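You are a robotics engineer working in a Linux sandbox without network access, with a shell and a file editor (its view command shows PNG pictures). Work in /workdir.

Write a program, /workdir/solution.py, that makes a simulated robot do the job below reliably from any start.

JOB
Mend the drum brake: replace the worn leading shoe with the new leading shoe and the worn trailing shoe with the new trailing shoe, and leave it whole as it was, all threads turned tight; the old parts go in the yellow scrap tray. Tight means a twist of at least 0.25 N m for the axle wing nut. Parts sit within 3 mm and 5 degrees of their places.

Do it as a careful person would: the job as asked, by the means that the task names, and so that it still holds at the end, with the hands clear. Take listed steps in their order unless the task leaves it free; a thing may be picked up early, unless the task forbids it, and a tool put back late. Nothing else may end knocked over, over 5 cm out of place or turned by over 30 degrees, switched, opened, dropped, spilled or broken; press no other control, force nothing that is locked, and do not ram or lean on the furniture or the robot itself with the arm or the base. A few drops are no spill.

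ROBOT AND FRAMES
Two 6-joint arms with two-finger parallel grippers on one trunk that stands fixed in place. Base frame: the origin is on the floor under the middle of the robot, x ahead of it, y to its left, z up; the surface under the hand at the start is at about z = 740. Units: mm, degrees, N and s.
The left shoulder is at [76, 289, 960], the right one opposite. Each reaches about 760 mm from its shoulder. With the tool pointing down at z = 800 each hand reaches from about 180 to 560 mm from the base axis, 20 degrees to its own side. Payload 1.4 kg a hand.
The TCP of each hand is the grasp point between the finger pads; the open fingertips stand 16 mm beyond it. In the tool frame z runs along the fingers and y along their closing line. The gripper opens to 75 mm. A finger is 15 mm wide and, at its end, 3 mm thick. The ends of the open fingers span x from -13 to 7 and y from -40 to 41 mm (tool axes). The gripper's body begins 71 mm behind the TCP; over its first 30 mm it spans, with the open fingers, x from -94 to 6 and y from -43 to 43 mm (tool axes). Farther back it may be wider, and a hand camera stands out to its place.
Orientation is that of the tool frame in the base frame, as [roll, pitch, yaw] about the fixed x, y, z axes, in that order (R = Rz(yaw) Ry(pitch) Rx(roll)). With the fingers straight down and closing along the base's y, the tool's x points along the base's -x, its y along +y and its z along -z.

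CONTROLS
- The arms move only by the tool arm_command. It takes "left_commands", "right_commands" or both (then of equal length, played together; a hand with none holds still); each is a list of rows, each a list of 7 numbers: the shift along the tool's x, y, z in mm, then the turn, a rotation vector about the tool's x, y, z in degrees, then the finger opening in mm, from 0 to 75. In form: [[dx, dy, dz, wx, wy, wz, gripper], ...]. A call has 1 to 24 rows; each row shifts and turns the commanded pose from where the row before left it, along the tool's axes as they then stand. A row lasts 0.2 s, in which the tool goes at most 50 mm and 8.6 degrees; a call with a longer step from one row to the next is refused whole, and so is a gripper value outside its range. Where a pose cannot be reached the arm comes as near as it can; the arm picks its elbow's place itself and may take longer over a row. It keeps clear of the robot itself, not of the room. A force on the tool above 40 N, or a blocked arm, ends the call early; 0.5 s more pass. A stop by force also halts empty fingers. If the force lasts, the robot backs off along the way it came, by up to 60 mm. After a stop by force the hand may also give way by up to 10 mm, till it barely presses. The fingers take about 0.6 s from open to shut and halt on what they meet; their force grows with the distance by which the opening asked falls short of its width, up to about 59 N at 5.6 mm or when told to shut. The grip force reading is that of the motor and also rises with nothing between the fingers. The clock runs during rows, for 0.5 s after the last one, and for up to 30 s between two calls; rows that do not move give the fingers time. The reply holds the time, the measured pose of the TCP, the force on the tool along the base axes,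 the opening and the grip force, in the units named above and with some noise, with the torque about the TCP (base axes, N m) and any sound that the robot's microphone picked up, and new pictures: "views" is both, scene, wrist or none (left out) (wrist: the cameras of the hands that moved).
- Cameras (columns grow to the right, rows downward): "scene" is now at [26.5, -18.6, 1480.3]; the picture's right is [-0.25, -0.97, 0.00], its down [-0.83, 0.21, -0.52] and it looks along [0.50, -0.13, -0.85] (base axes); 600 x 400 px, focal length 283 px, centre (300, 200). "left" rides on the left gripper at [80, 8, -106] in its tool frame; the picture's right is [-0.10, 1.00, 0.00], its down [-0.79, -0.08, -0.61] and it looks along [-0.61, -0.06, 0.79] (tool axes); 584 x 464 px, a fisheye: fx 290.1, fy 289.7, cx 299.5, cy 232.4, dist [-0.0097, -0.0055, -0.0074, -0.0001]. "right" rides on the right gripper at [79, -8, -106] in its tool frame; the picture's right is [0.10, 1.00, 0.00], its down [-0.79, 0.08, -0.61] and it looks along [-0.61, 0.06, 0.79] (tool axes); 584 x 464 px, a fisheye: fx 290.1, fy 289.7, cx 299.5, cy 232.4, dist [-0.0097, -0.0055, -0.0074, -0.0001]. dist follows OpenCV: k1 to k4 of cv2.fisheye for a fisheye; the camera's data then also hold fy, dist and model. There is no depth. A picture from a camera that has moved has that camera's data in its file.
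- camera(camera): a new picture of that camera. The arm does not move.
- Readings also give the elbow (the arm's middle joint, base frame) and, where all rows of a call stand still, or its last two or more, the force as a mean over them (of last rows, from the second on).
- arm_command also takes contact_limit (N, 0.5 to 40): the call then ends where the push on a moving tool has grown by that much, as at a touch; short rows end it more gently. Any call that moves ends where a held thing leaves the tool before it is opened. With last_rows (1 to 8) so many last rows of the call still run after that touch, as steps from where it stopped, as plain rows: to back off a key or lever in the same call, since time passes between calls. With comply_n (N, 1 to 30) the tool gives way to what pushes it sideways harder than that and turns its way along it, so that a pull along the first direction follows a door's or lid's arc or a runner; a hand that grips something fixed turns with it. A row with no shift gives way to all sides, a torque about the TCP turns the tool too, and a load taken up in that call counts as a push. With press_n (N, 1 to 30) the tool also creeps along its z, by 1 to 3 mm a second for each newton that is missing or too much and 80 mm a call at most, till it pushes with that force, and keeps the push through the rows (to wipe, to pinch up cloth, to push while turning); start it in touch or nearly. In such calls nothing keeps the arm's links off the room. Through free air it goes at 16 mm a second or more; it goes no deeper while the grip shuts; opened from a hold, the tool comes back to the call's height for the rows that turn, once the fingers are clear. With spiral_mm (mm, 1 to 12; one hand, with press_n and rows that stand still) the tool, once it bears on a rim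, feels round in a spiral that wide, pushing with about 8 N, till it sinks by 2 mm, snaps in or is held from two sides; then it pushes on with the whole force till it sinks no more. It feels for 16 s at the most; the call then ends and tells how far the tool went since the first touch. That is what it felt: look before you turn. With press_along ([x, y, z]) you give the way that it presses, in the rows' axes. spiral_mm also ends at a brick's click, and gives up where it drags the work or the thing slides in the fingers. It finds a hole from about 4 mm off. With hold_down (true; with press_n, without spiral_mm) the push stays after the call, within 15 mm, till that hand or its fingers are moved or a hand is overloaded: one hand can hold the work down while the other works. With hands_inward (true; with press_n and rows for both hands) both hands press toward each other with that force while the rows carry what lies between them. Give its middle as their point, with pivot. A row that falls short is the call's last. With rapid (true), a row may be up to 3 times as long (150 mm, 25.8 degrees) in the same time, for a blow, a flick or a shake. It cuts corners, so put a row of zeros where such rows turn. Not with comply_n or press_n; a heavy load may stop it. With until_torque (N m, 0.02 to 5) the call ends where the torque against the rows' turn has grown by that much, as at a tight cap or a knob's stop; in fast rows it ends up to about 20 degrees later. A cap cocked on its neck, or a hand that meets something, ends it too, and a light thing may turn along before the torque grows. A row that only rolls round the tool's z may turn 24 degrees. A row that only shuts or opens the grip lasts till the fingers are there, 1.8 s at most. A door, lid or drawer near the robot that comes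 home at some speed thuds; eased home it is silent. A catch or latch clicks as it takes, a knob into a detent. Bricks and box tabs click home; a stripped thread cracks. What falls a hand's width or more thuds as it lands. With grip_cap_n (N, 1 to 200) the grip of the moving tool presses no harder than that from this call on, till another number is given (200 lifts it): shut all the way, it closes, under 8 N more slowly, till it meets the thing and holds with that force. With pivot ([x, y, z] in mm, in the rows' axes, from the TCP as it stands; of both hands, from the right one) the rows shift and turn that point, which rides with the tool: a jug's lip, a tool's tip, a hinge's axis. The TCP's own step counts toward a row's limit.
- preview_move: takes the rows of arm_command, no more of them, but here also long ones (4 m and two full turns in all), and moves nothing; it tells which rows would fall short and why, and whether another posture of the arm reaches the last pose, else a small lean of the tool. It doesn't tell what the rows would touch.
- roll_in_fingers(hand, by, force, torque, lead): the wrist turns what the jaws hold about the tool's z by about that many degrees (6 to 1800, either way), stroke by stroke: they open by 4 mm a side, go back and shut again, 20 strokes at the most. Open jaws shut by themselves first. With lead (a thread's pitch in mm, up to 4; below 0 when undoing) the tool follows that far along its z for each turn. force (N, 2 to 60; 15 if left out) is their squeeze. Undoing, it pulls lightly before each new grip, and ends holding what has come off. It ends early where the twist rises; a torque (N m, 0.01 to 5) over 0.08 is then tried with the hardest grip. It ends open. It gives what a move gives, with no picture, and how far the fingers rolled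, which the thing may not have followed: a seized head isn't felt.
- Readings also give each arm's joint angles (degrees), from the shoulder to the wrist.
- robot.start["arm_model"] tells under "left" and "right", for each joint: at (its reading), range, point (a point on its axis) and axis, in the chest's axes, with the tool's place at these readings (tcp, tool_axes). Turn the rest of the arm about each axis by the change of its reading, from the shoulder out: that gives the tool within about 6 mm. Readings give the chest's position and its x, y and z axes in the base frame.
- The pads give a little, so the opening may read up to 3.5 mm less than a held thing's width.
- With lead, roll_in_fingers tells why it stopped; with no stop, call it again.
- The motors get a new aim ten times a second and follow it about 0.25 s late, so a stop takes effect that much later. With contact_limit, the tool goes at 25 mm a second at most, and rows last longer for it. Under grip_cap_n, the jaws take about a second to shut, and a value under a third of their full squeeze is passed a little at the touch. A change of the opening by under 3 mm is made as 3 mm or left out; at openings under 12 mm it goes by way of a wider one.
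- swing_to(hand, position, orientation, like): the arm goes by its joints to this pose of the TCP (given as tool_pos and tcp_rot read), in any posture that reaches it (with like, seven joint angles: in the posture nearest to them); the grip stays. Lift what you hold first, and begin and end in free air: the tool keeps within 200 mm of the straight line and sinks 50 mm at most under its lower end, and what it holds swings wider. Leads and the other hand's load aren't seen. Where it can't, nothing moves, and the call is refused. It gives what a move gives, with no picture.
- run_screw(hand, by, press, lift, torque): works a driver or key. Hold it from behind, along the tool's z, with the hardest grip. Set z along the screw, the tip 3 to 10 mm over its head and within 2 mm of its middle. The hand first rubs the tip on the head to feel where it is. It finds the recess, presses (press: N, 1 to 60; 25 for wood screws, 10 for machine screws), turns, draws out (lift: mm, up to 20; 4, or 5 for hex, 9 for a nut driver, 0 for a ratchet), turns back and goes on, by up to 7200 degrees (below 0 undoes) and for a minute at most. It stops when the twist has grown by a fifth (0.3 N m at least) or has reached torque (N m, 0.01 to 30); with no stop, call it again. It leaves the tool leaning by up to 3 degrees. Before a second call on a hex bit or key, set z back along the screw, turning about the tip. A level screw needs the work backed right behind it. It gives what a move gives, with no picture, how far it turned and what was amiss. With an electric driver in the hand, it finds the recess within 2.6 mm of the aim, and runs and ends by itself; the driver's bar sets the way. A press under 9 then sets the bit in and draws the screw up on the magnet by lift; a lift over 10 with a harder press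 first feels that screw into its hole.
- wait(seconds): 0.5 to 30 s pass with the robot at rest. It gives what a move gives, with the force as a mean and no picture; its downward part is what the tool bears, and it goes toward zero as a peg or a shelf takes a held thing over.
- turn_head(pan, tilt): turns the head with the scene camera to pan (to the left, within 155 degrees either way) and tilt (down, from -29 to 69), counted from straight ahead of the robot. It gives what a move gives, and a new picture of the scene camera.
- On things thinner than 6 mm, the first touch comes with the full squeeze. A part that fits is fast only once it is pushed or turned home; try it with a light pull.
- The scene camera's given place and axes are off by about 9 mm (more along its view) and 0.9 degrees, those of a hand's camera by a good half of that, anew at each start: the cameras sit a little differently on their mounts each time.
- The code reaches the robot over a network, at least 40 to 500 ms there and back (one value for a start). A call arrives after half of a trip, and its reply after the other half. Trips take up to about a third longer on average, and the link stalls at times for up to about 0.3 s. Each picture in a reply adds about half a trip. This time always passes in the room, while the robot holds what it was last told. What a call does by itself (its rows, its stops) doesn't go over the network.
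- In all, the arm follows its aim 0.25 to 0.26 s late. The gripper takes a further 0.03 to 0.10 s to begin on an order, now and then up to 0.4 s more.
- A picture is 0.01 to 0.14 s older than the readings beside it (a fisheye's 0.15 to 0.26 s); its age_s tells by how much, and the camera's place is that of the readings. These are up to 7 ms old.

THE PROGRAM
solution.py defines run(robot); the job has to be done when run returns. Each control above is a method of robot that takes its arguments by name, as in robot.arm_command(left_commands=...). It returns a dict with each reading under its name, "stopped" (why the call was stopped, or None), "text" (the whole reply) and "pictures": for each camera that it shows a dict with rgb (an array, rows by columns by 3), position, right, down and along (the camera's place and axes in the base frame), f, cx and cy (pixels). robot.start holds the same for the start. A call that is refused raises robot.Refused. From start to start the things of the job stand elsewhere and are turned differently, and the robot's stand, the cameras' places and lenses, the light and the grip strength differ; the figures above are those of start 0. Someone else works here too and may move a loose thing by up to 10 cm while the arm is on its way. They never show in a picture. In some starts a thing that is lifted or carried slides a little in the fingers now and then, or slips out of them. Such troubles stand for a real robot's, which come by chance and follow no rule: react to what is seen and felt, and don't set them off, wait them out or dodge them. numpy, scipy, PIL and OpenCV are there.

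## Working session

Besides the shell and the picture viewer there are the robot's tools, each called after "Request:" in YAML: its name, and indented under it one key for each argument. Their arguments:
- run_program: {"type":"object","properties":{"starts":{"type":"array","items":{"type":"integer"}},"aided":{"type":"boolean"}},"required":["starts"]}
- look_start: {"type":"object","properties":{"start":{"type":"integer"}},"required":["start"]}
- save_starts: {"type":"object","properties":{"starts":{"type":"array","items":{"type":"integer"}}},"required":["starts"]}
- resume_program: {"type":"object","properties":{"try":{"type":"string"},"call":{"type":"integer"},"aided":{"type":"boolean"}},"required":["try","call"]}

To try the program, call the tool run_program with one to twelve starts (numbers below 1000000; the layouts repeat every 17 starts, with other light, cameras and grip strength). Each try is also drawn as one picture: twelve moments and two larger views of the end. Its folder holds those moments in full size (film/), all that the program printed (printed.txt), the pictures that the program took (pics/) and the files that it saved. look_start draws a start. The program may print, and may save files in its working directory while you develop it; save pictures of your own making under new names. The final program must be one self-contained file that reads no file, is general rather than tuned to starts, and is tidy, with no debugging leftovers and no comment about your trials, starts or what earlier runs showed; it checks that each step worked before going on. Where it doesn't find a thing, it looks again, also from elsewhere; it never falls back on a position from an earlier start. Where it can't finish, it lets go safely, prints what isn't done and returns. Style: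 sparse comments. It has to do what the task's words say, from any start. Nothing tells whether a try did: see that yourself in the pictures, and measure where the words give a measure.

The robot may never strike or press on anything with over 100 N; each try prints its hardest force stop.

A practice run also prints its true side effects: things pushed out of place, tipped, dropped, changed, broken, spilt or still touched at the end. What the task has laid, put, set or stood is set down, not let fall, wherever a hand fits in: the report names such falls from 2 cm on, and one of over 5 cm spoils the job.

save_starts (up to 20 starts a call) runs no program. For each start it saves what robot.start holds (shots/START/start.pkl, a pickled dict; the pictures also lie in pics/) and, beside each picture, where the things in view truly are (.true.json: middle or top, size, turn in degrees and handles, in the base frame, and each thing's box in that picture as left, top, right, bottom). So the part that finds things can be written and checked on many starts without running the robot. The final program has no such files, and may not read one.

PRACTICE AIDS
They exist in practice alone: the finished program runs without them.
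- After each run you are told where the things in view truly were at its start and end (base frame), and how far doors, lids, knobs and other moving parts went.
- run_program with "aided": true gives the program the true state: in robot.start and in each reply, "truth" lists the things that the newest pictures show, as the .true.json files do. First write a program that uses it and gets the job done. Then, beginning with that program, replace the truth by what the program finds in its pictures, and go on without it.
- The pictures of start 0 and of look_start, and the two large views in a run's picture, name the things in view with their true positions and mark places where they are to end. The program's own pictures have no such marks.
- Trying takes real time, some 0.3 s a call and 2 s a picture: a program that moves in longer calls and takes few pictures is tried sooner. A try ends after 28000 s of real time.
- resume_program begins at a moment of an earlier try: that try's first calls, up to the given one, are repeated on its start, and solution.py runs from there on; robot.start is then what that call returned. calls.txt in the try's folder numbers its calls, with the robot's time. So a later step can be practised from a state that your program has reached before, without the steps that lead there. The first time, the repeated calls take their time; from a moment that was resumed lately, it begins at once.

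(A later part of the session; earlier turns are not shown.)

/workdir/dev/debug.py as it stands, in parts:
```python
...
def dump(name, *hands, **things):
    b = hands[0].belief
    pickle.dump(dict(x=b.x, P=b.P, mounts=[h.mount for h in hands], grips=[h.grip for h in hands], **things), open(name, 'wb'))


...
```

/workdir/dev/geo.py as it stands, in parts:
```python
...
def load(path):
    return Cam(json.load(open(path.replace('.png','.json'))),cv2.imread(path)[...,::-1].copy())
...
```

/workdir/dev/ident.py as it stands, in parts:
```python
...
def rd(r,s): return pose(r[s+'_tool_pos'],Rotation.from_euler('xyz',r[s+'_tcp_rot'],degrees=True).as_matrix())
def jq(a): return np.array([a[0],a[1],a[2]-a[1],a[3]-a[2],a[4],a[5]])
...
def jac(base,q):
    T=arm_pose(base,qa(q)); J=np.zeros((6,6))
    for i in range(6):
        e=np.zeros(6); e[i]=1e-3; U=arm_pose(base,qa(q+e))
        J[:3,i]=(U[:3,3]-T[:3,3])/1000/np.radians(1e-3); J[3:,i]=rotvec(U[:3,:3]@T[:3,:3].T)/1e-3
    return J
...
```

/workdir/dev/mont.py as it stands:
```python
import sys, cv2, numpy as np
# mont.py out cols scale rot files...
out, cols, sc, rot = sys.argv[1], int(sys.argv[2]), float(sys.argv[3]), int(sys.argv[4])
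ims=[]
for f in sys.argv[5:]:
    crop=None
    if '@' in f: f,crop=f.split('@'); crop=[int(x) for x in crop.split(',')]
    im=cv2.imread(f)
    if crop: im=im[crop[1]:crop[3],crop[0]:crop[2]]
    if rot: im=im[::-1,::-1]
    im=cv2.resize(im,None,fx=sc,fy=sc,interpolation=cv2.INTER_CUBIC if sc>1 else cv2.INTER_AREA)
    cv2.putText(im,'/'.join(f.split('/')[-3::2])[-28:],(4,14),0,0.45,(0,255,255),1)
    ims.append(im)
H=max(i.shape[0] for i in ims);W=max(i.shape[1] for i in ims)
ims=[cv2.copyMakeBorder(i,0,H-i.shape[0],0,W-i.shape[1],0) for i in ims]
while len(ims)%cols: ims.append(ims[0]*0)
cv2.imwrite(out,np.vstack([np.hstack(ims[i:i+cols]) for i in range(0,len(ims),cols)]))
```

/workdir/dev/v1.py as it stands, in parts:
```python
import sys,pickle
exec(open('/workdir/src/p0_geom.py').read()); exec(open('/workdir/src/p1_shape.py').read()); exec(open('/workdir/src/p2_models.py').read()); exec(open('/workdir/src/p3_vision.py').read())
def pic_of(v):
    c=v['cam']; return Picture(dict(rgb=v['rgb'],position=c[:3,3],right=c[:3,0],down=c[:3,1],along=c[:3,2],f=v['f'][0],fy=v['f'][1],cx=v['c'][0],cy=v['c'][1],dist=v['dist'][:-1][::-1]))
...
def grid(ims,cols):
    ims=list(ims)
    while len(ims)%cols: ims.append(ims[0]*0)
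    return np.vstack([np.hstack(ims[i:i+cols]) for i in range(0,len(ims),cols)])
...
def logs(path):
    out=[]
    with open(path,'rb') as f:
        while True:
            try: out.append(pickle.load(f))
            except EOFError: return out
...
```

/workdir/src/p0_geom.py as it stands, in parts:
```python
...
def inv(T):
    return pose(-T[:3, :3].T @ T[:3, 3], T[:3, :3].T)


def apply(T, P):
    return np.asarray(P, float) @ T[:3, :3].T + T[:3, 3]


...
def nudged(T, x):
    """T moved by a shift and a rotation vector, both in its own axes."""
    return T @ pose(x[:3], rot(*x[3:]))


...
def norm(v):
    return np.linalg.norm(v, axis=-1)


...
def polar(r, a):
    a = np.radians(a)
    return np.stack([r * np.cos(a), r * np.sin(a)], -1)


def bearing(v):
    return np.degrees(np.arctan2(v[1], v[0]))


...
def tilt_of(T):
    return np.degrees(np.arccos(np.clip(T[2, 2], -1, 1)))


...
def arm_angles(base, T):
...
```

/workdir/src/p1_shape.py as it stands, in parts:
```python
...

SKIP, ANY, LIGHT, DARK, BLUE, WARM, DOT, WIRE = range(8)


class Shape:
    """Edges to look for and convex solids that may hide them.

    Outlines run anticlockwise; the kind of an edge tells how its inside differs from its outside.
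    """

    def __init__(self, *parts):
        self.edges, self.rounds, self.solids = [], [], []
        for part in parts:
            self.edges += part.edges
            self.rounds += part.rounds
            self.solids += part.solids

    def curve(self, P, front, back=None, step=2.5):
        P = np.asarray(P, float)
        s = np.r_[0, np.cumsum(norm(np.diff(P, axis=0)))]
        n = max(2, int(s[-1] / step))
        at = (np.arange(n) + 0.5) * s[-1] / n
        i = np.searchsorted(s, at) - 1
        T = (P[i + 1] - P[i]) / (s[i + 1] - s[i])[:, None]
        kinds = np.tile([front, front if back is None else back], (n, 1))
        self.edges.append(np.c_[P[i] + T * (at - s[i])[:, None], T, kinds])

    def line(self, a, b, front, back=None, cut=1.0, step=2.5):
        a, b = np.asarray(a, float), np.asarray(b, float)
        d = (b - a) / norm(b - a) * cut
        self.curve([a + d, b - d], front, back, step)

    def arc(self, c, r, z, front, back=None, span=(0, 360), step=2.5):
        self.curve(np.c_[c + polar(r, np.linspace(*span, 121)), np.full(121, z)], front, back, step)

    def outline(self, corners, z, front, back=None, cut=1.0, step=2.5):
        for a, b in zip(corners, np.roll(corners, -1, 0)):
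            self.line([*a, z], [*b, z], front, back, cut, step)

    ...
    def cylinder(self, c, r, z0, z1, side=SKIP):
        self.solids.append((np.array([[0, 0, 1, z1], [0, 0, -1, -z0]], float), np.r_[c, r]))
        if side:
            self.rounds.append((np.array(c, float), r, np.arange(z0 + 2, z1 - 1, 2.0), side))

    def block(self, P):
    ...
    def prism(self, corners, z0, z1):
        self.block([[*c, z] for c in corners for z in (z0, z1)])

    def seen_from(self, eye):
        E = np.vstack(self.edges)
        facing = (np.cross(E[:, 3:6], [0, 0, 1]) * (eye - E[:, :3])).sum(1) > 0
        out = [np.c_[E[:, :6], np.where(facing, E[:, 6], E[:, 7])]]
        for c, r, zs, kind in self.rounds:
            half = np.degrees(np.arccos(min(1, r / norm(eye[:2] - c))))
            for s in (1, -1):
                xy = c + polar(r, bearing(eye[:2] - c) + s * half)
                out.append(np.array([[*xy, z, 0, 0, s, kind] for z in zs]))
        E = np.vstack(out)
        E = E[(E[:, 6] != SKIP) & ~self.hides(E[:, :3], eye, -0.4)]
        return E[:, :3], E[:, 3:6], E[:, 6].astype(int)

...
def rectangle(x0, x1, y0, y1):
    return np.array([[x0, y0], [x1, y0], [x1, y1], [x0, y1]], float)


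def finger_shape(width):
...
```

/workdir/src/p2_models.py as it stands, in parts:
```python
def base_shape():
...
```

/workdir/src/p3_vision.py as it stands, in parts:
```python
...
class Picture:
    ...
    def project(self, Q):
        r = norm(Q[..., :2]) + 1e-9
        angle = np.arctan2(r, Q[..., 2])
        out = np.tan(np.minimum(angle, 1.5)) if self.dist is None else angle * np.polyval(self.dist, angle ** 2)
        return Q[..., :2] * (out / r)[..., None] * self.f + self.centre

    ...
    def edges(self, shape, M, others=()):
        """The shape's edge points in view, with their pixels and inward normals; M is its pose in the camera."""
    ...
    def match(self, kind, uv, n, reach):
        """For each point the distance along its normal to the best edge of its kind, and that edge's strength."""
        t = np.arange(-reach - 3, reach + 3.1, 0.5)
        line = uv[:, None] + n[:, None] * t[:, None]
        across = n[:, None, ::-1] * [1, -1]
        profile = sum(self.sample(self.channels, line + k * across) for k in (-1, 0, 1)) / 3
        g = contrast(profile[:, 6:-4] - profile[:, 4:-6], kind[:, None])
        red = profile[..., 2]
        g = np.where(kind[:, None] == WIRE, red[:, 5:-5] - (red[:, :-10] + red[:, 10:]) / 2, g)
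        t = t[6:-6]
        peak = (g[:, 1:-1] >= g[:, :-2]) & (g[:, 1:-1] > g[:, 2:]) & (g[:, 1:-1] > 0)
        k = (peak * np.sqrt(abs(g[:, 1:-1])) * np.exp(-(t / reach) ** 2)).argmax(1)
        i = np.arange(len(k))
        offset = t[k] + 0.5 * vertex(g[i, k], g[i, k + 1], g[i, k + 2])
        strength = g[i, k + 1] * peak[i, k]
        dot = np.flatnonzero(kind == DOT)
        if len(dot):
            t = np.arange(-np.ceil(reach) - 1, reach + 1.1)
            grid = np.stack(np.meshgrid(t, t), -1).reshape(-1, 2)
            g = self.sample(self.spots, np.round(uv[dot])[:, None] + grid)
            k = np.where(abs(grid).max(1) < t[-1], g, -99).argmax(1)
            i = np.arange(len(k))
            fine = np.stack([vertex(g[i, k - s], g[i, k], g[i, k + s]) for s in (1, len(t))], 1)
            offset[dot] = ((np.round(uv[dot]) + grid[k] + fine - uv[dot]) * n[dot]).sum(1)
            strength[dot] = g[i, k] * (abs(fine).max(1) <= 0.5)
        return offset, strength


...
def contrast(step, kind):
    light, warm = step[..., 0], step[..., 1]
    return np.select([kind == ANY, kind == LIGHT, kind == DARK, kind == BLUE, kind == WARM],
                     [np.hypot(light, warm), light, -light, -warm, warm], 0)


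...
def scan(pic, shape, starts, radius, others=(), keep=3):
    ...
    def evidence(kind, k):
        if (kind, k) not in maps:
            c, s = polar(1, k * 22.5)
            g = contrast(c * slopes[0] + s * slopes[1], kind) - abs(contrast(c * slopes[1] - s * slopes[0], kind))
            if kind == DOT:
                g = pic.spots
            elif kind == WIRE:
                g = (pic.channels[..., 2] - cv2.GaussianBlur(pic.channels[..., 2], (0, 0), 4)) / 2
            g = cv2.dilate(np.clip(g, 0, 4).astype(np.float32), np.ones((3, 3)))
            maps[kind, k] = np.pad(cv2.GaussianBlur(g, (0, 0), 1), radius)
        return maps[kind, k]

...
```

View /tmp/a.png

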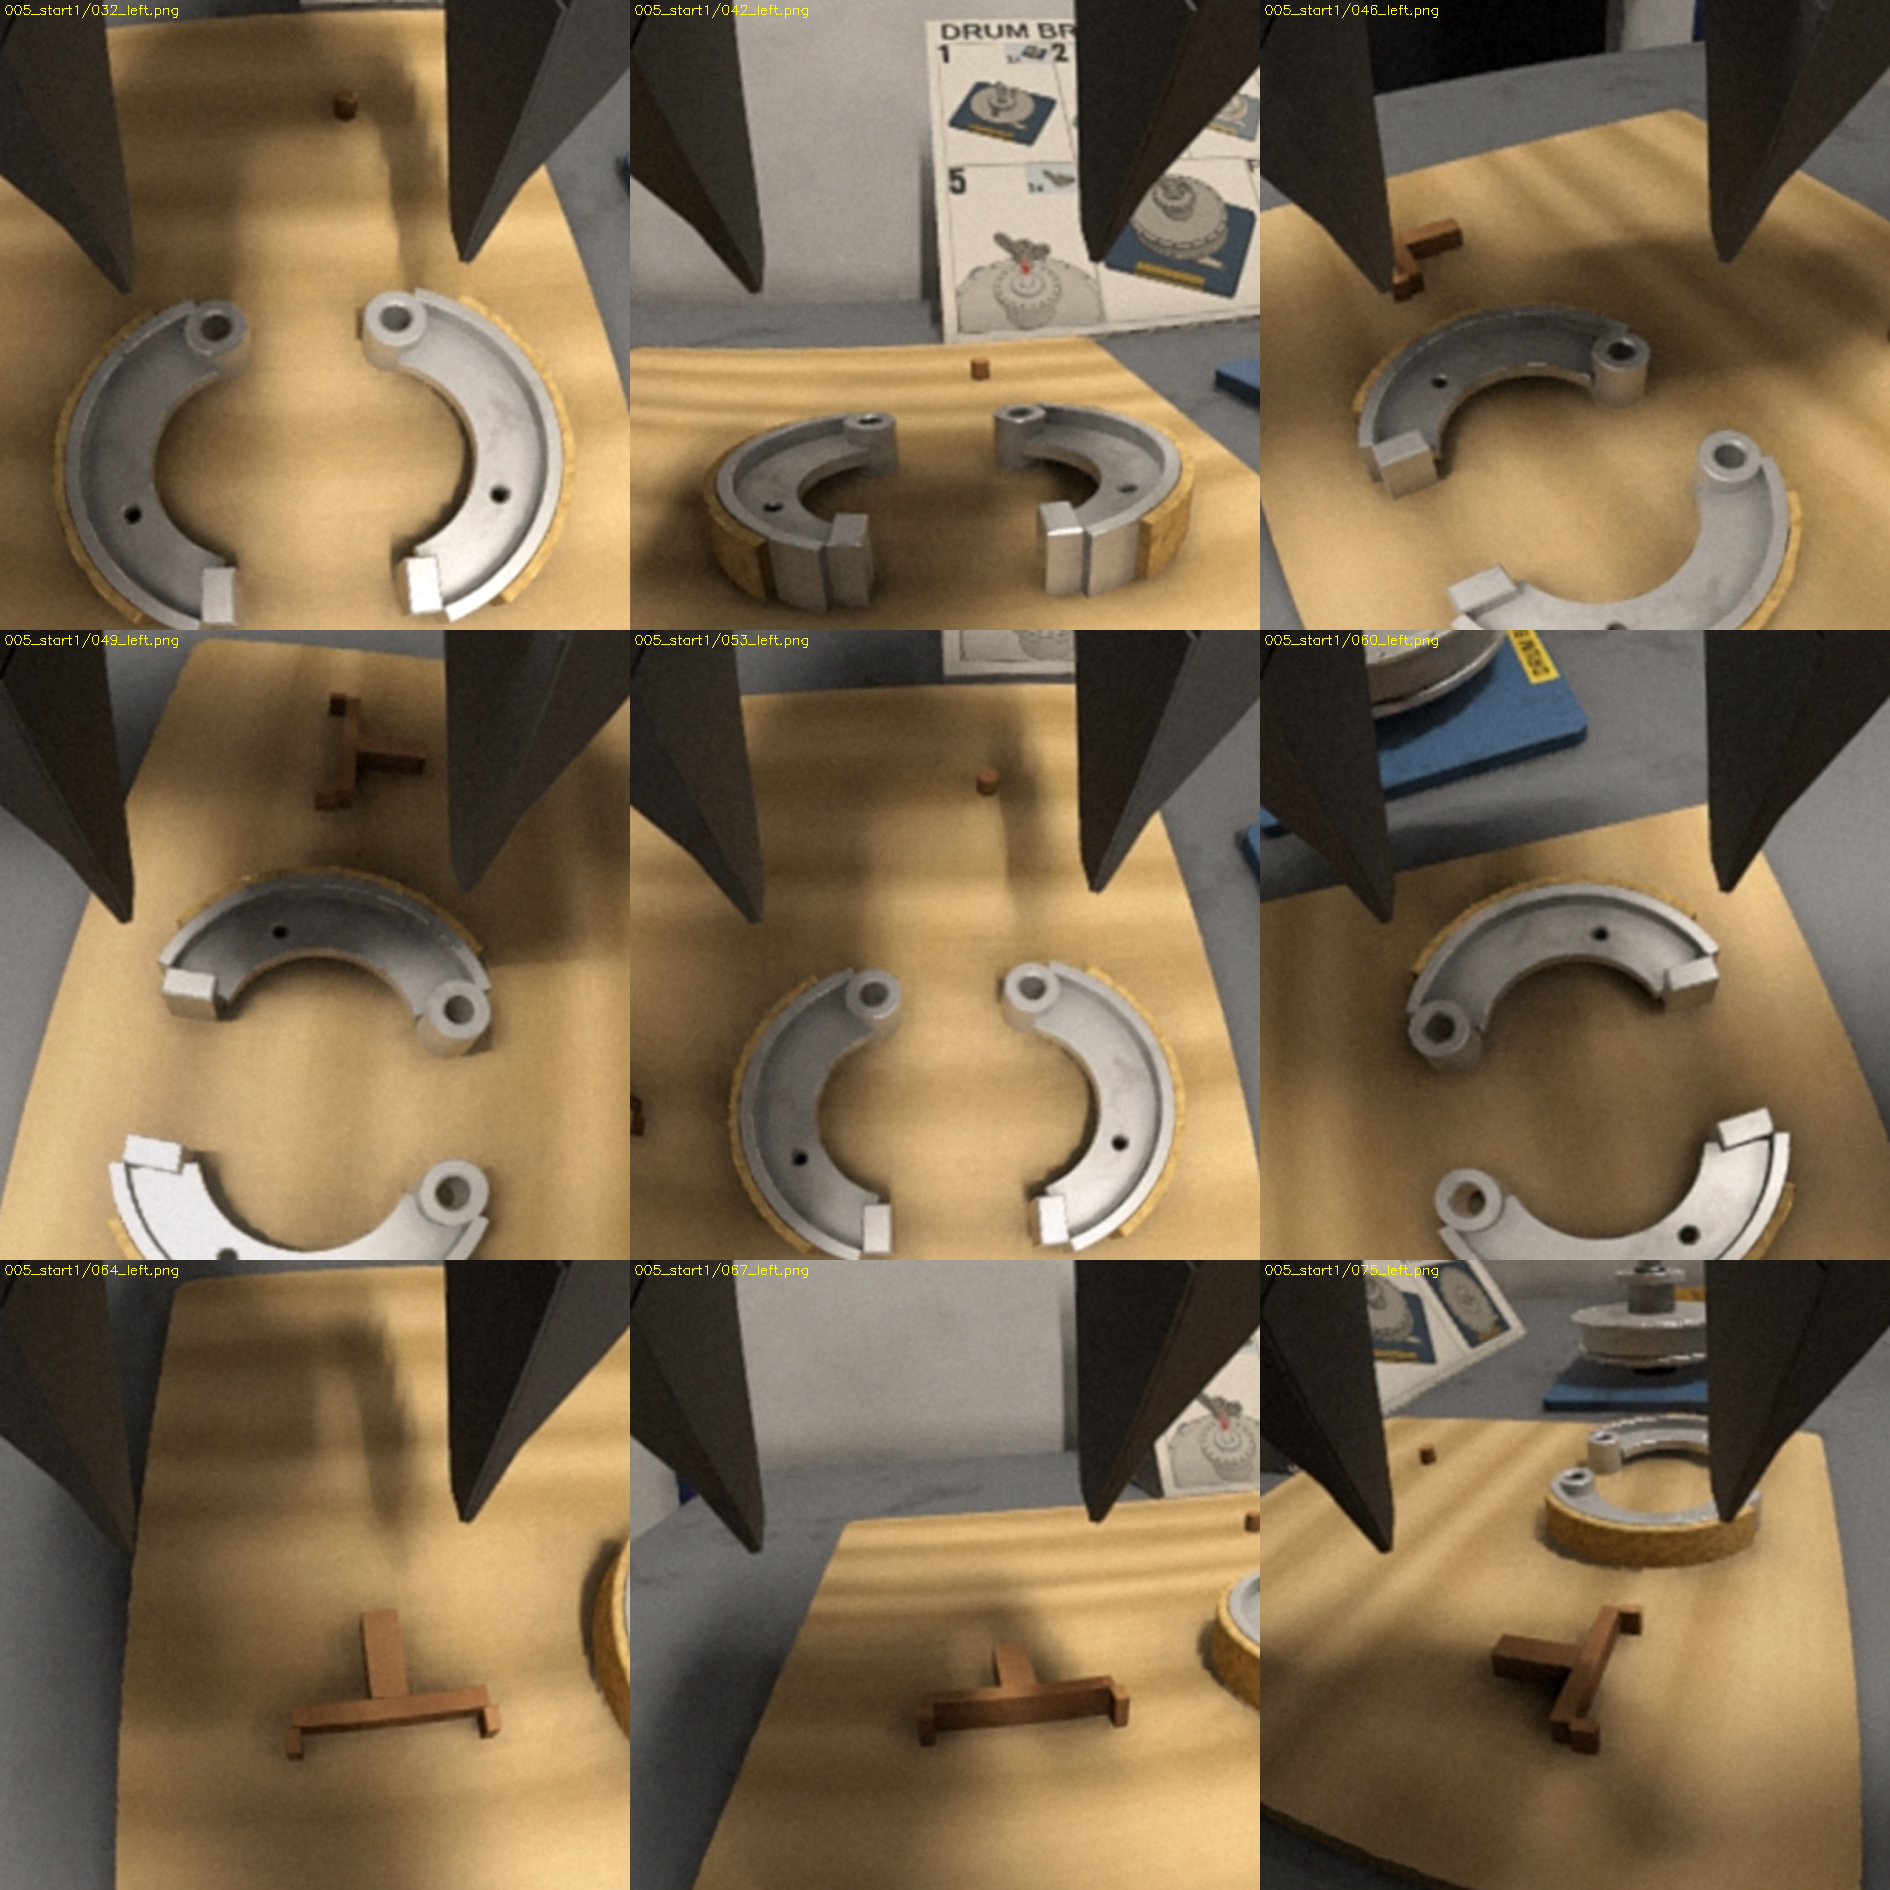

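```bash
cd /workdir; python3 - <<'E'
s=open('src/p1_shape.py').read()
s=s.replace("SKIP, ANY, LIGHT, DARK, BLUE, WARM, DOT, WIRE = range(8)","SKIP, ANY, LIGHT, DARK, BLUE, WARM, RED, DOT = range(8)")
s=s.replace('''        self.edges, self.rounds, self.solids = [], [], []
        for part in parts:
            self.edges += part.edges
            self.rounds += part.rounds
            self.solids += part.solids
''','''        self.edges, self.tubes, self.solids = [], [], []
        for part in parts:
            self.edges += part.edges
            self.tubes += part.tubes
            self.solids += part.solids

    def moved(self, z=0.0, side=1):
        """A copy lifted by z, and mirrored in y if side is -1."""
        copy, scale = Shape(), [1, side, 1, side, 1, side, 1, 1]
        copy.edges, copy.tubes = ([E * scale + z * np.eye(8)[2] for E in part] for part in (self.edges, self.tubes))
        copy.solids = [(np.c_[planes[:, :3] * scale[:3], planes[:, 3] + z * planes[:, 2]],
                        None if circle is None else circle * scale[:3]) for planes, circle in self.solids]
        return copy
''')
s=s.replace('''    def curve(self, P, front, back=None, step=2.5):
        P = np.asarray(P, float)
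        s = np.r_[0, np.cumsum(norm(np.diff(P, axis=0)))]
        n = max(2, int(s[-1] / step))
        at = (np.arange(n) + 0.5) * s[-1] / n
        i = np.searchsorted(s, at) - 1
        T = (P[i + 1] - P[i]) / (s[i + 1] - s[i])[:, None]
        kinds = np.tile([front, front if back is None else back], (n, 1))
        self.edges.append(np.c_[P[i] + T * (at - s[i])[:, None], T, kinds])
''','''    def curve(self, P, front, back=None, step=2.5):
        self.edges.append(along(P, step, front, front if back is None else back))

    def tube(self, P, r, kind, step=2.0):
        self.tubes.append(along(P, step, r, kind))
''')
s=s.replace('''class Shape:''','''def along(P, step, *tags):
    P = np.asarray(P, float)
    s = np.r_[0, np.cumsum(norm(np.diff(P, axis=0)))]
    n = max(2, int(s[-1] / step))
    at = (np.arange(n) + 0.5) * s[-1] / n
    i = np.searchsorted(s, at) - 1
    T = (P[i + 1] - P[i]) / (s[i + 1] - s[i])[:, None]
    return np.c_[P[i] + T * (at - s[i])[:, None], T, np.tile(tags, (n, 1))]


class Shape:''')
s=s.replace('''            self.rounds.append((np.array(c, float), r, np.arange(z0 + 2, z1 - 1, 2.0), side))
''','''            self.tube([[*c, z0 + 1], [*c, z1 - 1]], r, side)
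''')
s=s.replace('''    def seen_from(self, eye):
        E = np.vstack(self.edges)
''','''    def band(self, r0, r1, span, z0, z1, pieces):
        cuts = np.linspace(*span, pieces + 1)
        for a, b in zip(cuts, cuts[1:]):
            inner = r0 / np.cos(np.radians(b - a) / 2)
            self.prism([polar(inner, a), polar(inner, b), *polar(r1, np.linspace(a, b, 3))], z0, z1)

    def seen_from(self, eye):
        E = np.vstack([np.zeros((0, 8))] + self.edges)
''')
s=s.replace('''        for c, r, zs, kind in self.rounds:
            half = np.degrees(np.arccos(min(1, r / norm(eye[:2] - c))))
            for s in (1, -1):
                xy = c + polar(r, bearing(eye[:2] - c) + s * half)
                out.append(np.array([[*xy, z, 0, 0, s, kind] for z in zs]))
''','''        for tube in self.tubes:
            P, T, r = tube[:, :3], tube[:, 3:6], tube[:, 6:7]
            aside = np.cross(T, eye - P)
            sine = np.minimum(r / norm(aside)[:, None], 1)
            aside /= norm(aside)[:, None]
            for s in (1, -1):
                rim = P + r * (s * aside * np.sqrt(1 - sine ** 2) + np.cross(aside, T) * sine)
                out.append(np.c_[rim, s * T, tube[:, 7]])
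''')
open('src/p1_shape.py','w').write(s)
s=open('src/p3_vision.py').read()
s=s.replace('''        t = np.arange(-reach - 3, reach + 3.1, 0.5)
''','''        t = np.arange(-reach - 1, reach + 1.1, 0.5)
''').replace('''        g = contrast(profile[:, 6:-4] - profile[:, 4:-6], kind[:, None])
        red = profile[..., 2]
        g = np.where(kind[:, None] == WIRE, red[:, 5:-5] - (red[:, :-10] + red[:, 10:]) / 2, g)
        t = t[6:-6]
''','''        g = contrast(profile[:, 2:] - profile[:, :-2], kind[:, None])
        t = t[2:-2]
''').replace('''    light, warm = step[..., 0], step[..., 1]
    return np.select([kind == ANY, kind == LIGHT, kind == DARK, kind == BLUE, kind == WARM],
                     [np.hypot(light, warm), light, -light, -warm, warm], 0)''','''    light, warm, red = np.moveaxis(step, -1, 0)
    return np.select([kind == k for k in (ANY, LIGHT, DARK, BLUE, WARM, RED)],
                     [np.hypot(light, warm), light, -light, -warm, warm, red], 0)''').replace('''            elif kind == WIRE:
                g = (pic.channels[..., 2] - cv2.GaussianBlur(pic.channels[..., 2], (0, 0), 4)) / 2
''','')
open('src/p3_vision.py','w').write(s)
E
cat >> dev/v1.py <<'E'
def raw(shape,eye):
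    s=Shape(shape); s.solids=[]; 
    s.edges=[np.c_[e[:,:6],np.ones((len(e),2))] for e in s.edges]
    return s.seen_from(eye)[0]
def bundle(views,make,prm,free,reaches=(5,4,3,2,2,2),pw=1.0,posew=(.3,.3,.3,3,3,3)):
    """views: list of [pic, M, others]; make(prm, i)"""
    prm=dict(prm)
    for reach in reaches:
        N=len(free)+6*len(views); H=np.zeros((N,N)); b=np.zeros(N); rs=[]; cache={}
        def mk(k,d,key):
            if (k,d,key) not in cache:
                p=dict(prm)
                if k: p[k]+=d
                cache[k,d,key]=make(p,key)
            return cache[k,d,key]
        for i,(pic,M,oth,key) in enumerate(views):
            sh=mk(None,0,key); eye=inv(M)[:3,3]
            P,kind,uv,n=pic.edges(sh,M,oth); A=raw(sh,eye)
            idx=np.array([np.argmin(((A-p)**2).sum(1)) for p in P])
            off,st=pic.match(kind,uv,n,reach); f=lambda P,M:((pic.project(apply(M,P))-uv)*n).sum(1)-off
            r=f(P,M); J=[]
            for k in free:
                for d in(.01,-.01):
                    A2=raw(mk(k,d,key),eye)
                    if len(A2)==len(A) and abs(A2-A).max()<.1: J.append((f(A2[idx],M)-r)/d); break
                else: J.append(r*0)
            J+=[(f(P,nudged(M,.01*e))-r)/.01 for e in np.eye(6)]; J=np.array(J).T
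            w=np.clip((st-1)/5,0,1)/(1+(r/(.3*reach))**2)**2; ix=np.r_[np.arange(len(free)),len(free)+6*i+np.arange(6)]
            H[np.ix_(ix,ix)]+=J.T@(J*w[:,None]); b[ix]+=J.T@(w*r); rs.append(np.mean((st>1.8)&(abs(r)<.9)))
        H+=np.diag([pw]*len(free)+list(posew)*len(views)); x=-1.3*np.linalg.solve(H,b)
        for j,k in enumerate(free): prm[k]+=x[j]
        for i,v in enumerate(views): v[1]=nudged(v[1],x[len(free)+6*i:][:6])
    print('support',np.array(rs)); sd=np.sqrt(np.diag(np.linalg.inv(H)))*.4
    print(', '.join('%s=%.2f'%(k,prm[k])+('(%.2f)'%sd[j] if sd[j]>.1 else '') for j,k in enumerate(free)))
    return prm
def over(pic,shape,M,others=(),size=None,out=620,c=None,tag=''):
    P,kind,uv,n=pic.edges(shape,M,others)
    lo,hi=uv.min(0),uv.max(0); mid=(lo+hi)/2 if c is None else pic.project(apply(M,c)); size=size or (hi-lo).max()+30
    o=mid-size/2; sc=out/size
    im=cv2.warpAffine(pic.rgb,np.array([[sc,0,-o[0]*sc],[0,sc,-o[1]*sc]]),(out,out),flags=cv2.INTER_CUBIC)
    im=(255*np.clip(im/np.percentile(im,98),0,1)**0.7).astype(np.uint8)
    off,st=pic.match(kind,uv,n,2)
    for p,g in zip(uv,(st>1.8)&(abs(off)<.9)): cv2.circle(im,tuple(np.round((p-o)*sc*16).astype(int)),18,(0,255,0) if g else (255,0,255),-1,cv2.LINE_AA,4)
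    im=np.ascontiguousarray(im[::-1,::-1,::-1]); cv2.putText(im,tag,(4,20),0,.55,(0,255,255),1)
    return im
E
cat > dev/m_in.py <<'E'
exec(open('/workdir/dev/v1.py').read())
P0=dict(rw=24.5,ri=44,ro=48.5,rl=52,rn=52.5,h=9,tw=2,a0=20,a1=164,b0=35,b1=147,ex=36,ey=9.6,re=8.5,rb=4.2,he=8.5,x0=-43,x1=-29,y0=4,y1=12,hp=8.5,hx=-15,hy=30.5,rh=2.3,hl=9,
  wr=1.6,wz=49.5,s0=21,s1x=19.5,s1y=8,s2x=14.5,s2y=14.8,s3x=7,s3y=19.3,s4x=0,s4y=20.8,s5x=-8,s5y=23.5,lx=-15,ly=30.5,zs=45,rp=60.1,zp0=30.8,zp1=35,ra=5,rc=7.5,zc=48,cy=3.8,cz=53)
def shoe(p,new):
    g=type('o',(),p); s=Shape(); rl=g.rn if new else g.rl
    s.arc((0,0),g.ri,g.h,ANY,span=(g.a0+2,g.a1-3))
    s.arc((0,0),g.ri,g.tw,SKIP,ANY,span=(g.a0+12,g.a1-6))
    s.arc((0,0),g.rw,g.tw,ANY,span=(35,152)); s.arc((0,0),g.rw,-g.tw,SKIP,ANY,span=(35,152))
    s.arc((0,0),g.ro,g.h,BLUE if new else ANY,span=(g.b0,g.b1))
    for sp in((g.a0+1,g.b0-1),(g.b1+1,g.a1-1)):
        s.arc((0,0),g.ro,g.h,ANY,span=sp); s.arc((0,0),g.ro,-g.h,ANY,SKIP,span=sp)
    s.arc((0,0),rl,g.hl,ANY,span=(g.b0+1,g.b1-1)); s.arc((0,0),rl,-g.hl,ANY,SKIP,span=(g.b0+1,g.b1-1))
    for r,a in((rl,g.b0),(rl,g.b1),(g.ro,g.a0),(g.ro,g.a1),(g.ro,g.b0),(g.ro,g.b1)): s.line([*polar(r,a),-g.h],[*polar(r,a),g.h],ANY)
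    e=np.array([g.ex,g.ey]); s.arc(e,g.re,g.he,ANY,step=2); s.arc(e,g.rb,g.he,ANY,step=1.5); s.cylinder(e,g.re,-g.he,g.he,ANY)
    pad=rectangle(g.x0,g.x1,g.y0,g.y1); s.outline(pad,g.hp,ANY,step=2); s.prism(pad,-g.hp,g.hp)
    for c in pad[:2]: s.line([*c,-g.hp],[*c,g.hp],ANY)
    s.arc((g.hx,g.hy),g.rh,g.tw,DARK,step=1.2)
    s.band(g.ri,g.ro,(g.a0,g.a1),-g.h,g.h,10); s.band(g.ro-1,rl,(g.b0,g.b1),-g.h,g.h,8); s.band(g.rw,g.ri+1,(g.a0,g.a1),-g.tw,g.tw,6)
    return s
def spring(p):
    g=type('o',(),p); s=Shape()
    H=np.array([[g.s1x,g.s1y],[g.s2x,g.s2y],[g.s3x,g.s3y],[g.s4x,g.s4y],[g.s5x,g.s5y],[g.lx,g.ly]])
    C=np.vstack([H[::-1]*[1,-1],[[g.s0,0]],H]); s.tube(np.c_[C,np.full(len(C),g.wz)],g.wr,RED)
    for k in(1,-1): s.tube([[g.lx,k*g.ly,g.wz-3],[g.lx,k*g.ly,g.wz]],g.wr,RED,1)
    return s
def plate(p):
    g=type('o',(),p); s=base_shape(); s.edges=s.edges[:-1]; s.solids=s.solids[:-1]
    s.arc((0,0),g.rp,g.zp0,WARM,SKIP); s.arc((0,0),g.rp,g.zp1,ANY,LIGHT); s.cylinder((0,0),g.rp,g.zp0,g.zp1)
    s.cylinder((0,0),g.ra,g.zc+2,95,ANY); s.cylinder((0,0),g.ra,95,116); s.arc((0,0),g.rc,g.zc,ANY)
    return s
def inside(p,key):
    sh=shoe(p,False).moved(p['zs']); return Shape(plate(p),sh,sh.moved(side=-1),spring(p))
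if __name__=='__main__':
    V=pickle.load(open('/workdir/runs/011_start8/views.pkl','rb')); mount=pickle.load(open('/workdir/runs/010_start8/s343.pkl','rb'))['mounts'][0]
    views=[[pic_of(v),inv(v['cam'])@v['brake'],[(finger_shape(75),inv(mount))],0] for v in V]
    p=bundle(views,inside,P0,[],(4,3,2))
    free=[k for k in P0 if k not in('rn','zs','s1y','s2y','s3x','s4x','s5x','h','rh','hx','hy','cy','cz')]
    p=bundle(views,inside,p,free,(3,3,2,2,2,2,2),pw=3); p=bundle(views,inside,p,free+['zs'],(2,2,2),pw=3)
    pickle.dump((p,[v[1] for v in views]),open('/tmp/inside.pkl','wb'))
    cv2.imwrite('/tmp/a.png',grid([over(views[i][0],inside(p,0),views[i][1],views[i][2],290*125/norm(apply(views[i][1],[0,0,45])),900,[0,0,45]) for i in(3,5,6,7)],2))
E
time python3 dev/m_in.py
```

```text
support [0.6  0.61 0.61 0.6  0.62 0.65 0.67 0.69 0.63 0.61]

support [0.86 0.84 0.76 0.82 0.79 0.85 0.79 0.85 0.76 0.71]
rw=24.01, ri=44.07, ro=47.96, rl=51.83, tw=2.83, a0=20.53(0.15), a1=163.84, b0=33.68(0.13), b1=147.72, ex=36.02, ey=9.53, re=8.50, rb=3.93, he=8.98, x0=-42.97, x1=-29.06, y0=3.55, y1=12.32, hp=8.64, hl=7.85, wr=1.73, wz=50.05, s0=21.31, s1x=19.82, s2x=15.84, s3y=20.46, s4y=21.75, s5y=24.51, lx=-15.64, ly=30.98, rp=60.14, zp0=31.15, zp1=35.55, ra=4.94, rc=7.89, zc=48.02
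support [0.86 0.84 0.77 0.82 0.78 0.84 0.78 0.85 0.76 0.7 ]
rw=24.00, ri=44.09, ro=47.99, rl=51.88, tw=2.79, a0=20.56(0.15), a1=163.74, b0=33.63(0.13), b1=147.71, ex=36.03, ey=9.53, re=8.50, rb=3.93, he=8.95, x0=-43.03, x1=-29.10, y0=3.55, y1=12.35, hp=8.60, hl=7.82, wr=1.74, wz=50.32, s0=21.37, s1x=19.83, s2x=15.89, s3y=20.49, s4y=21.79, s5y=24.57, lx=-15.65, ly=31.01, rp=60.18, zp0=31.39, zp1=35.81, ra=4.93, rc=7.90, zc=48.29, zs=45.32
real	0m16.754s
user	0m25.955s
sys	0m0.260s
```

View /tmp/a.png

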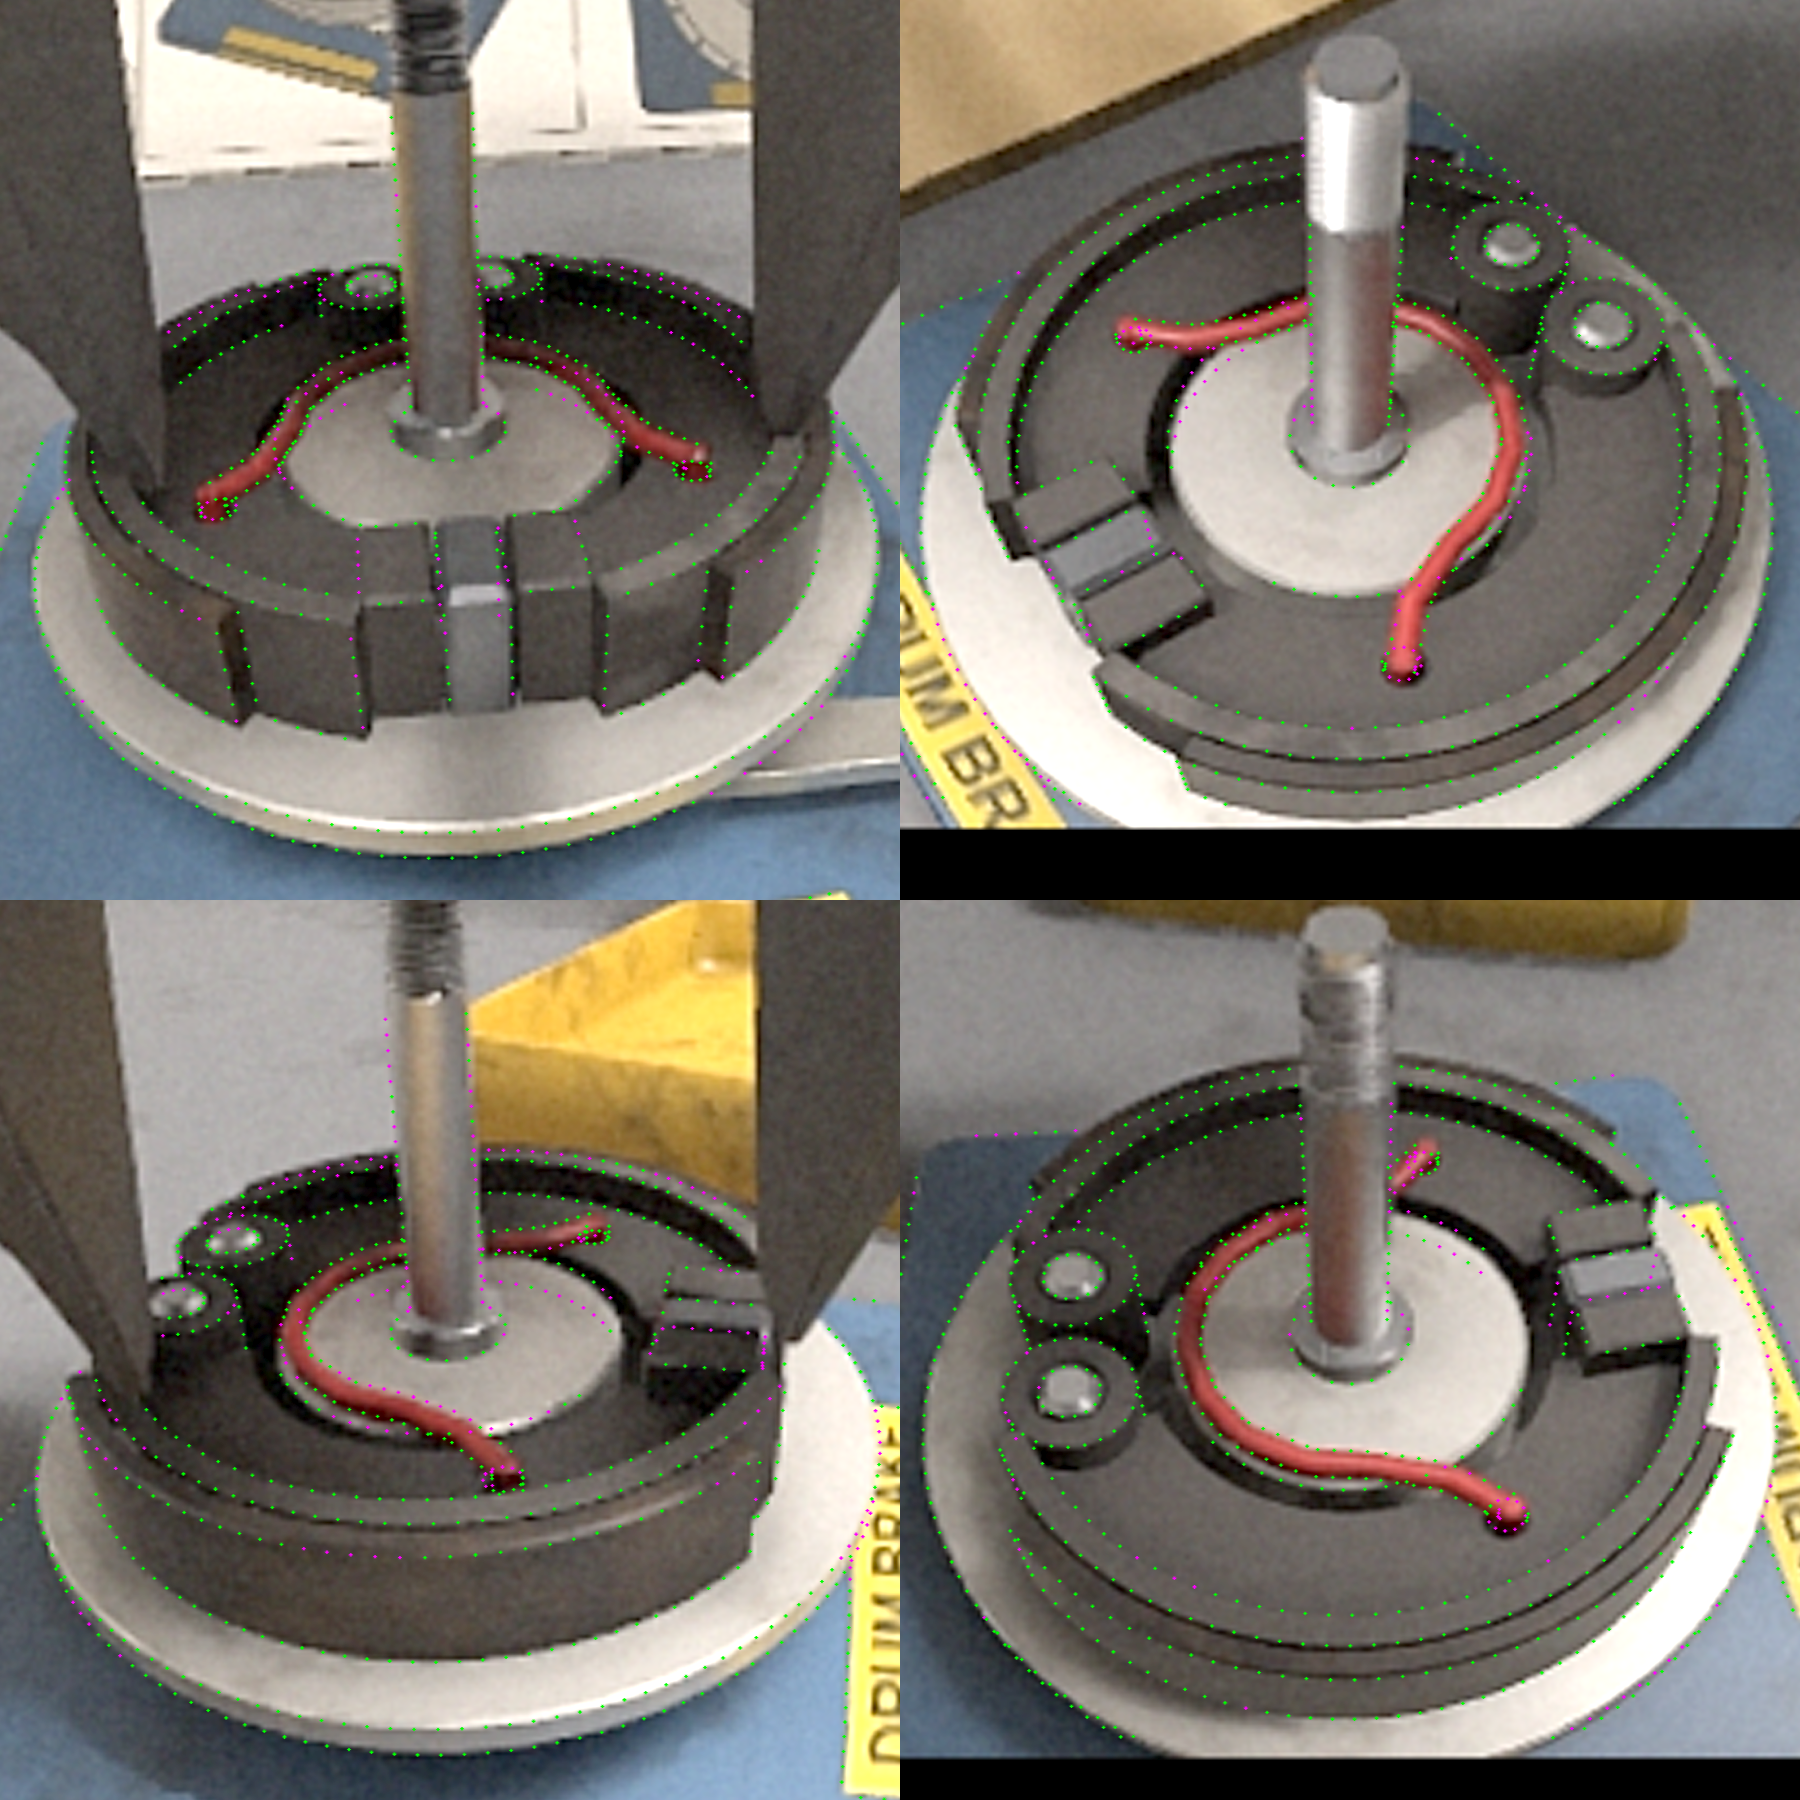

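```bash
cd /workdir; cat > /tmp/k.py <<'E'
__name__='x'
exec(open('/workdir/dev/ident.py').read())
for run in('runs/012_start8','runs/012_start5'):
    st=pickle.load(open(run+'/start.pkl','rb')); LG=logs(run+'/log.pkl')
    for s,sg in(('left',1),('right',-1)):
        base=np.array([60,300*sg,0])+st['chest position']; aim=rd(st,s); X=[];Y=[]
        for n,name,kw,r in LG:
            if s+'_commands' not in kw: continue
            for row in kw[s+'_commands']: aim=nudged(aim,np.array(row[:6]))
            if r['stopped']: break
            T=rd(r,s); q=jq(arm_angles(base,T)[0]); qc=jq(arm_angles(base,aim)[0]); F=np.r_[r.get(s+'_mean force',r[s+'_force']),r[s+'_moment']]
            if F[2]>5: X.append(np.radians(q-qc)); Y.append(jac(base,q).T@F); print(np.degrees(X[-1]),Y[-1],(Y[-1]/X[-1]).round(0), (jac(base,q).T@np.r_[F[:3],0,0,0]/X[-1]).round(0))
        print()
E
python3 /tmp/k.py; grep -n "grip_force\|sound\|heard" runs/010_start8/printed.txt | head -3
```

```text
[ 0.08 -2.18 -0.27  2.15 -0.23 -0.07] [-0.01 -2.74 -0.44  0.62  0.01 -0.02] [-11.  72.  94.  16.  -1.  17.] [ 4. 71. 84. 18.  3.  4.]
[ 0.03 -3.9  -0.58  4.28 -0.22 -0.11] [ 0.14 -4.98 -0.45  1.37 -0.11 -0.06] [294.  73.  45.  18.  29.  30.] [357.  72.  35.  20.  31.  16.]
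[-0.06 -5.17 -0.65  6.12 -0.34 -0.03] [ 0.08 -6.77 -0.68  1.81 -0.04 -0.  ] [-73.  75.  60.  17.   7.   4.] [-63.  73.  48.  18.  12.  42.]

[-0.08 -1.41  0.07  0.59  0.94 -0.15] [ 0.14 -2.02 -1.06  0.1  -0.02 -0.03] [-105.   82. -853.   10.   -1.   10.] [-119.   79. -793.   17.   -5.    8.]
[-0.12 -2.74 -0.44  2.42  0.93 -0.12] [ 0.07 -3.5  -1.37  0.54  0.02 -0.  ] [-34.  73. 179.  13.   1.   1.] [-39.  71. 168.  15.  -2.   3.]
[-0.16 -4.1  -0.94  4.38  0.92 -0.08] [ 0.27 -5.14 -1.16  1.4   0.    0.01] [-98.  72.  71.  18.   0.  -6.] [-98.  70.  61.  21.  -9.  24.]
[-0.17 -5.2  -1.31  6.26  0.89  0.03] [ 0.23 -6.86 -1.99  1.53 -0.01 -0.01] [-78.  76.  87.  14.  -1. -19.] [-81.  73.  77.  16.  -7. -54.]

[-0.24 -1.65 -0.29  1.69 -0.18  0.19] [ 0.03 -2.17 -0.62  0.39 -0.03  0.01] [ -6.  75. 123.  13.  10.   3.] [ -1.  76. 129.  12.   2.  -1.]
[-0.13 -3.26 -0.51  3.51 -0.05  0.09] [-0.12 -4.09 -0.89  0.91  0.05  0.05] [ 52.  72. 100.  15. -55.  34.] [  69.   73.  105.   14. -108.   15.]
[-0.14 -4.86 -0.71  5.42 -0.15  0.1 ] [ 0.04 -5.97 -1.17  1.42 -0.05  0.03] [-16.  70.  95.  15.  20.  15.] [ -0.  71. 101.  14.   3.  -2.]

[ 0.   -1.37 -0.53  1.53  0.51 -0.01] [-0.1  -1.95 -0.73  0.2   0.03 -0.03] [-1338.    81.    78.     8.     4.   141.] [-779.   82.   80.    7.    3.  -37.]
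[ 0.02 -2.97 -0.75  3.34  0.51 -0.02] [ 0.   -3.62 -0.99  0.65 -0.01  0.03] [  4.  70.  76.  11.  -1. -73.] [-102.   71.   82.   10.    1.  -12.]
[-0.03 -4.54 -0.97  5.23  0.5   0.02] [ 0.05 -5.74 -1.36  1.17 -0.05 -0.02] [-99.  73.  80.  13.  -6. -58.] [-119.   74.   87.   11.   -5.  -23.]
[-0.01 -5.65 -1.28  7.34  0.49  0.  ] [ 0.15 -7.   -1.58  1.5  -0.1   0.  ] [-582.   71.   71.   12.  -12.   14.] [-504.   73.   78.   10.  -10. -864.]
```

```bash
cd /workdir; python3 - <<'E'
exec(open('/workdir/dev/v1.py').read())
p,Ms=pickle.load(open('/tmp/inside.pkl','rb')); mount=pickle.load(open('/workdir/runs/010_start8/s343.pkl','rb'))['mounts'][0]
for i,M in enumerate(Ms):
    T=mount@M; W=inv(T)
    print(i,'axle top in tool',apply(T,[0,0,116]),'tcp',W[:3,3],'tips',apply(W,[[6,37.5,16],[6,-37.5,16]]).ravel(),'tilt',180-tilt_of(W))
E
python3 dev/mont.py /tmp/a.png 2 1.5 1 $(ls runs/011_start8/pics/*_left.png | sed -n '3,4p')
```

```text
0 axle top in tool [ 63.16  -6.7  -20.16] tcp [ 65.74   6.61 124.66] tips [ 67.44  43.41 106.2   66.95 -31.53 109.1 ] tilt 25.536037625475075
1 axle top in tool [48.04 -1.06  3.21] tcp [ 43.64   2.01 136.28] tips [ 43.92  38.57 117.27  43.73 -36.33 121.17] tilt 21.396072502581575
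2 axle top in tool [-66.95  -0.17 -37.92] tcp [-43.81  24.88  57.85] tips [-25.47  57.47  40.53 -62.77  -7.6   41.01] tilt 19.568107179919622
3 axle top in tool [-38.9    1.4  -29.14] tcp [-22.81  -1.5   73.08] tips [-21.24  35.9   55.86 -21.61 -39.09  56.24] tilt 25.196888444444028
4 axle top in tool [-43.95   1.74 -27.34] tcp [-20.87 -19.58  72.84] tips [-43.63  10.15  55.62   3.87 -47.89  55.96] tilt 24.642329204450704
5 axle top in tool [27.77 -2.51  2.09] tcp [ 10.13  23.07 128.11] tips [-21.62  42.   109.9   43.12   4.2  112.18] tilt 21.738284984065103
6 axle top in tool [-41.92   1.72 -25.68] tcp [-10.24  25.03  74.91] tips [ 25.72  36.48  58.36 -44.87  11.15  57.39] tilt 25.177390178572665
7 axle top in tool [21.07 -4.37  4.14] tcp [  4.28 -17.46 128.53] tips [ 41.82 -18.76 111.59 -33.18 -18.54 111.38] tilt 24.539890763316862
8 axle top in tool [-48.86   4.26 -14.12] tcp [-3.59 28.51 73.82] tips [ 33.93  22.33  57.93 -41.06  23.4   57.46] tilt 39.8514313168273
9 axle top in tool [-66.46  -0.85   7.49] tcp [-44.35  27.06  73.87] tips [-19.    55.42  58.02 -57.49  -8.94  58.72] tilt 45.472757887042405
```

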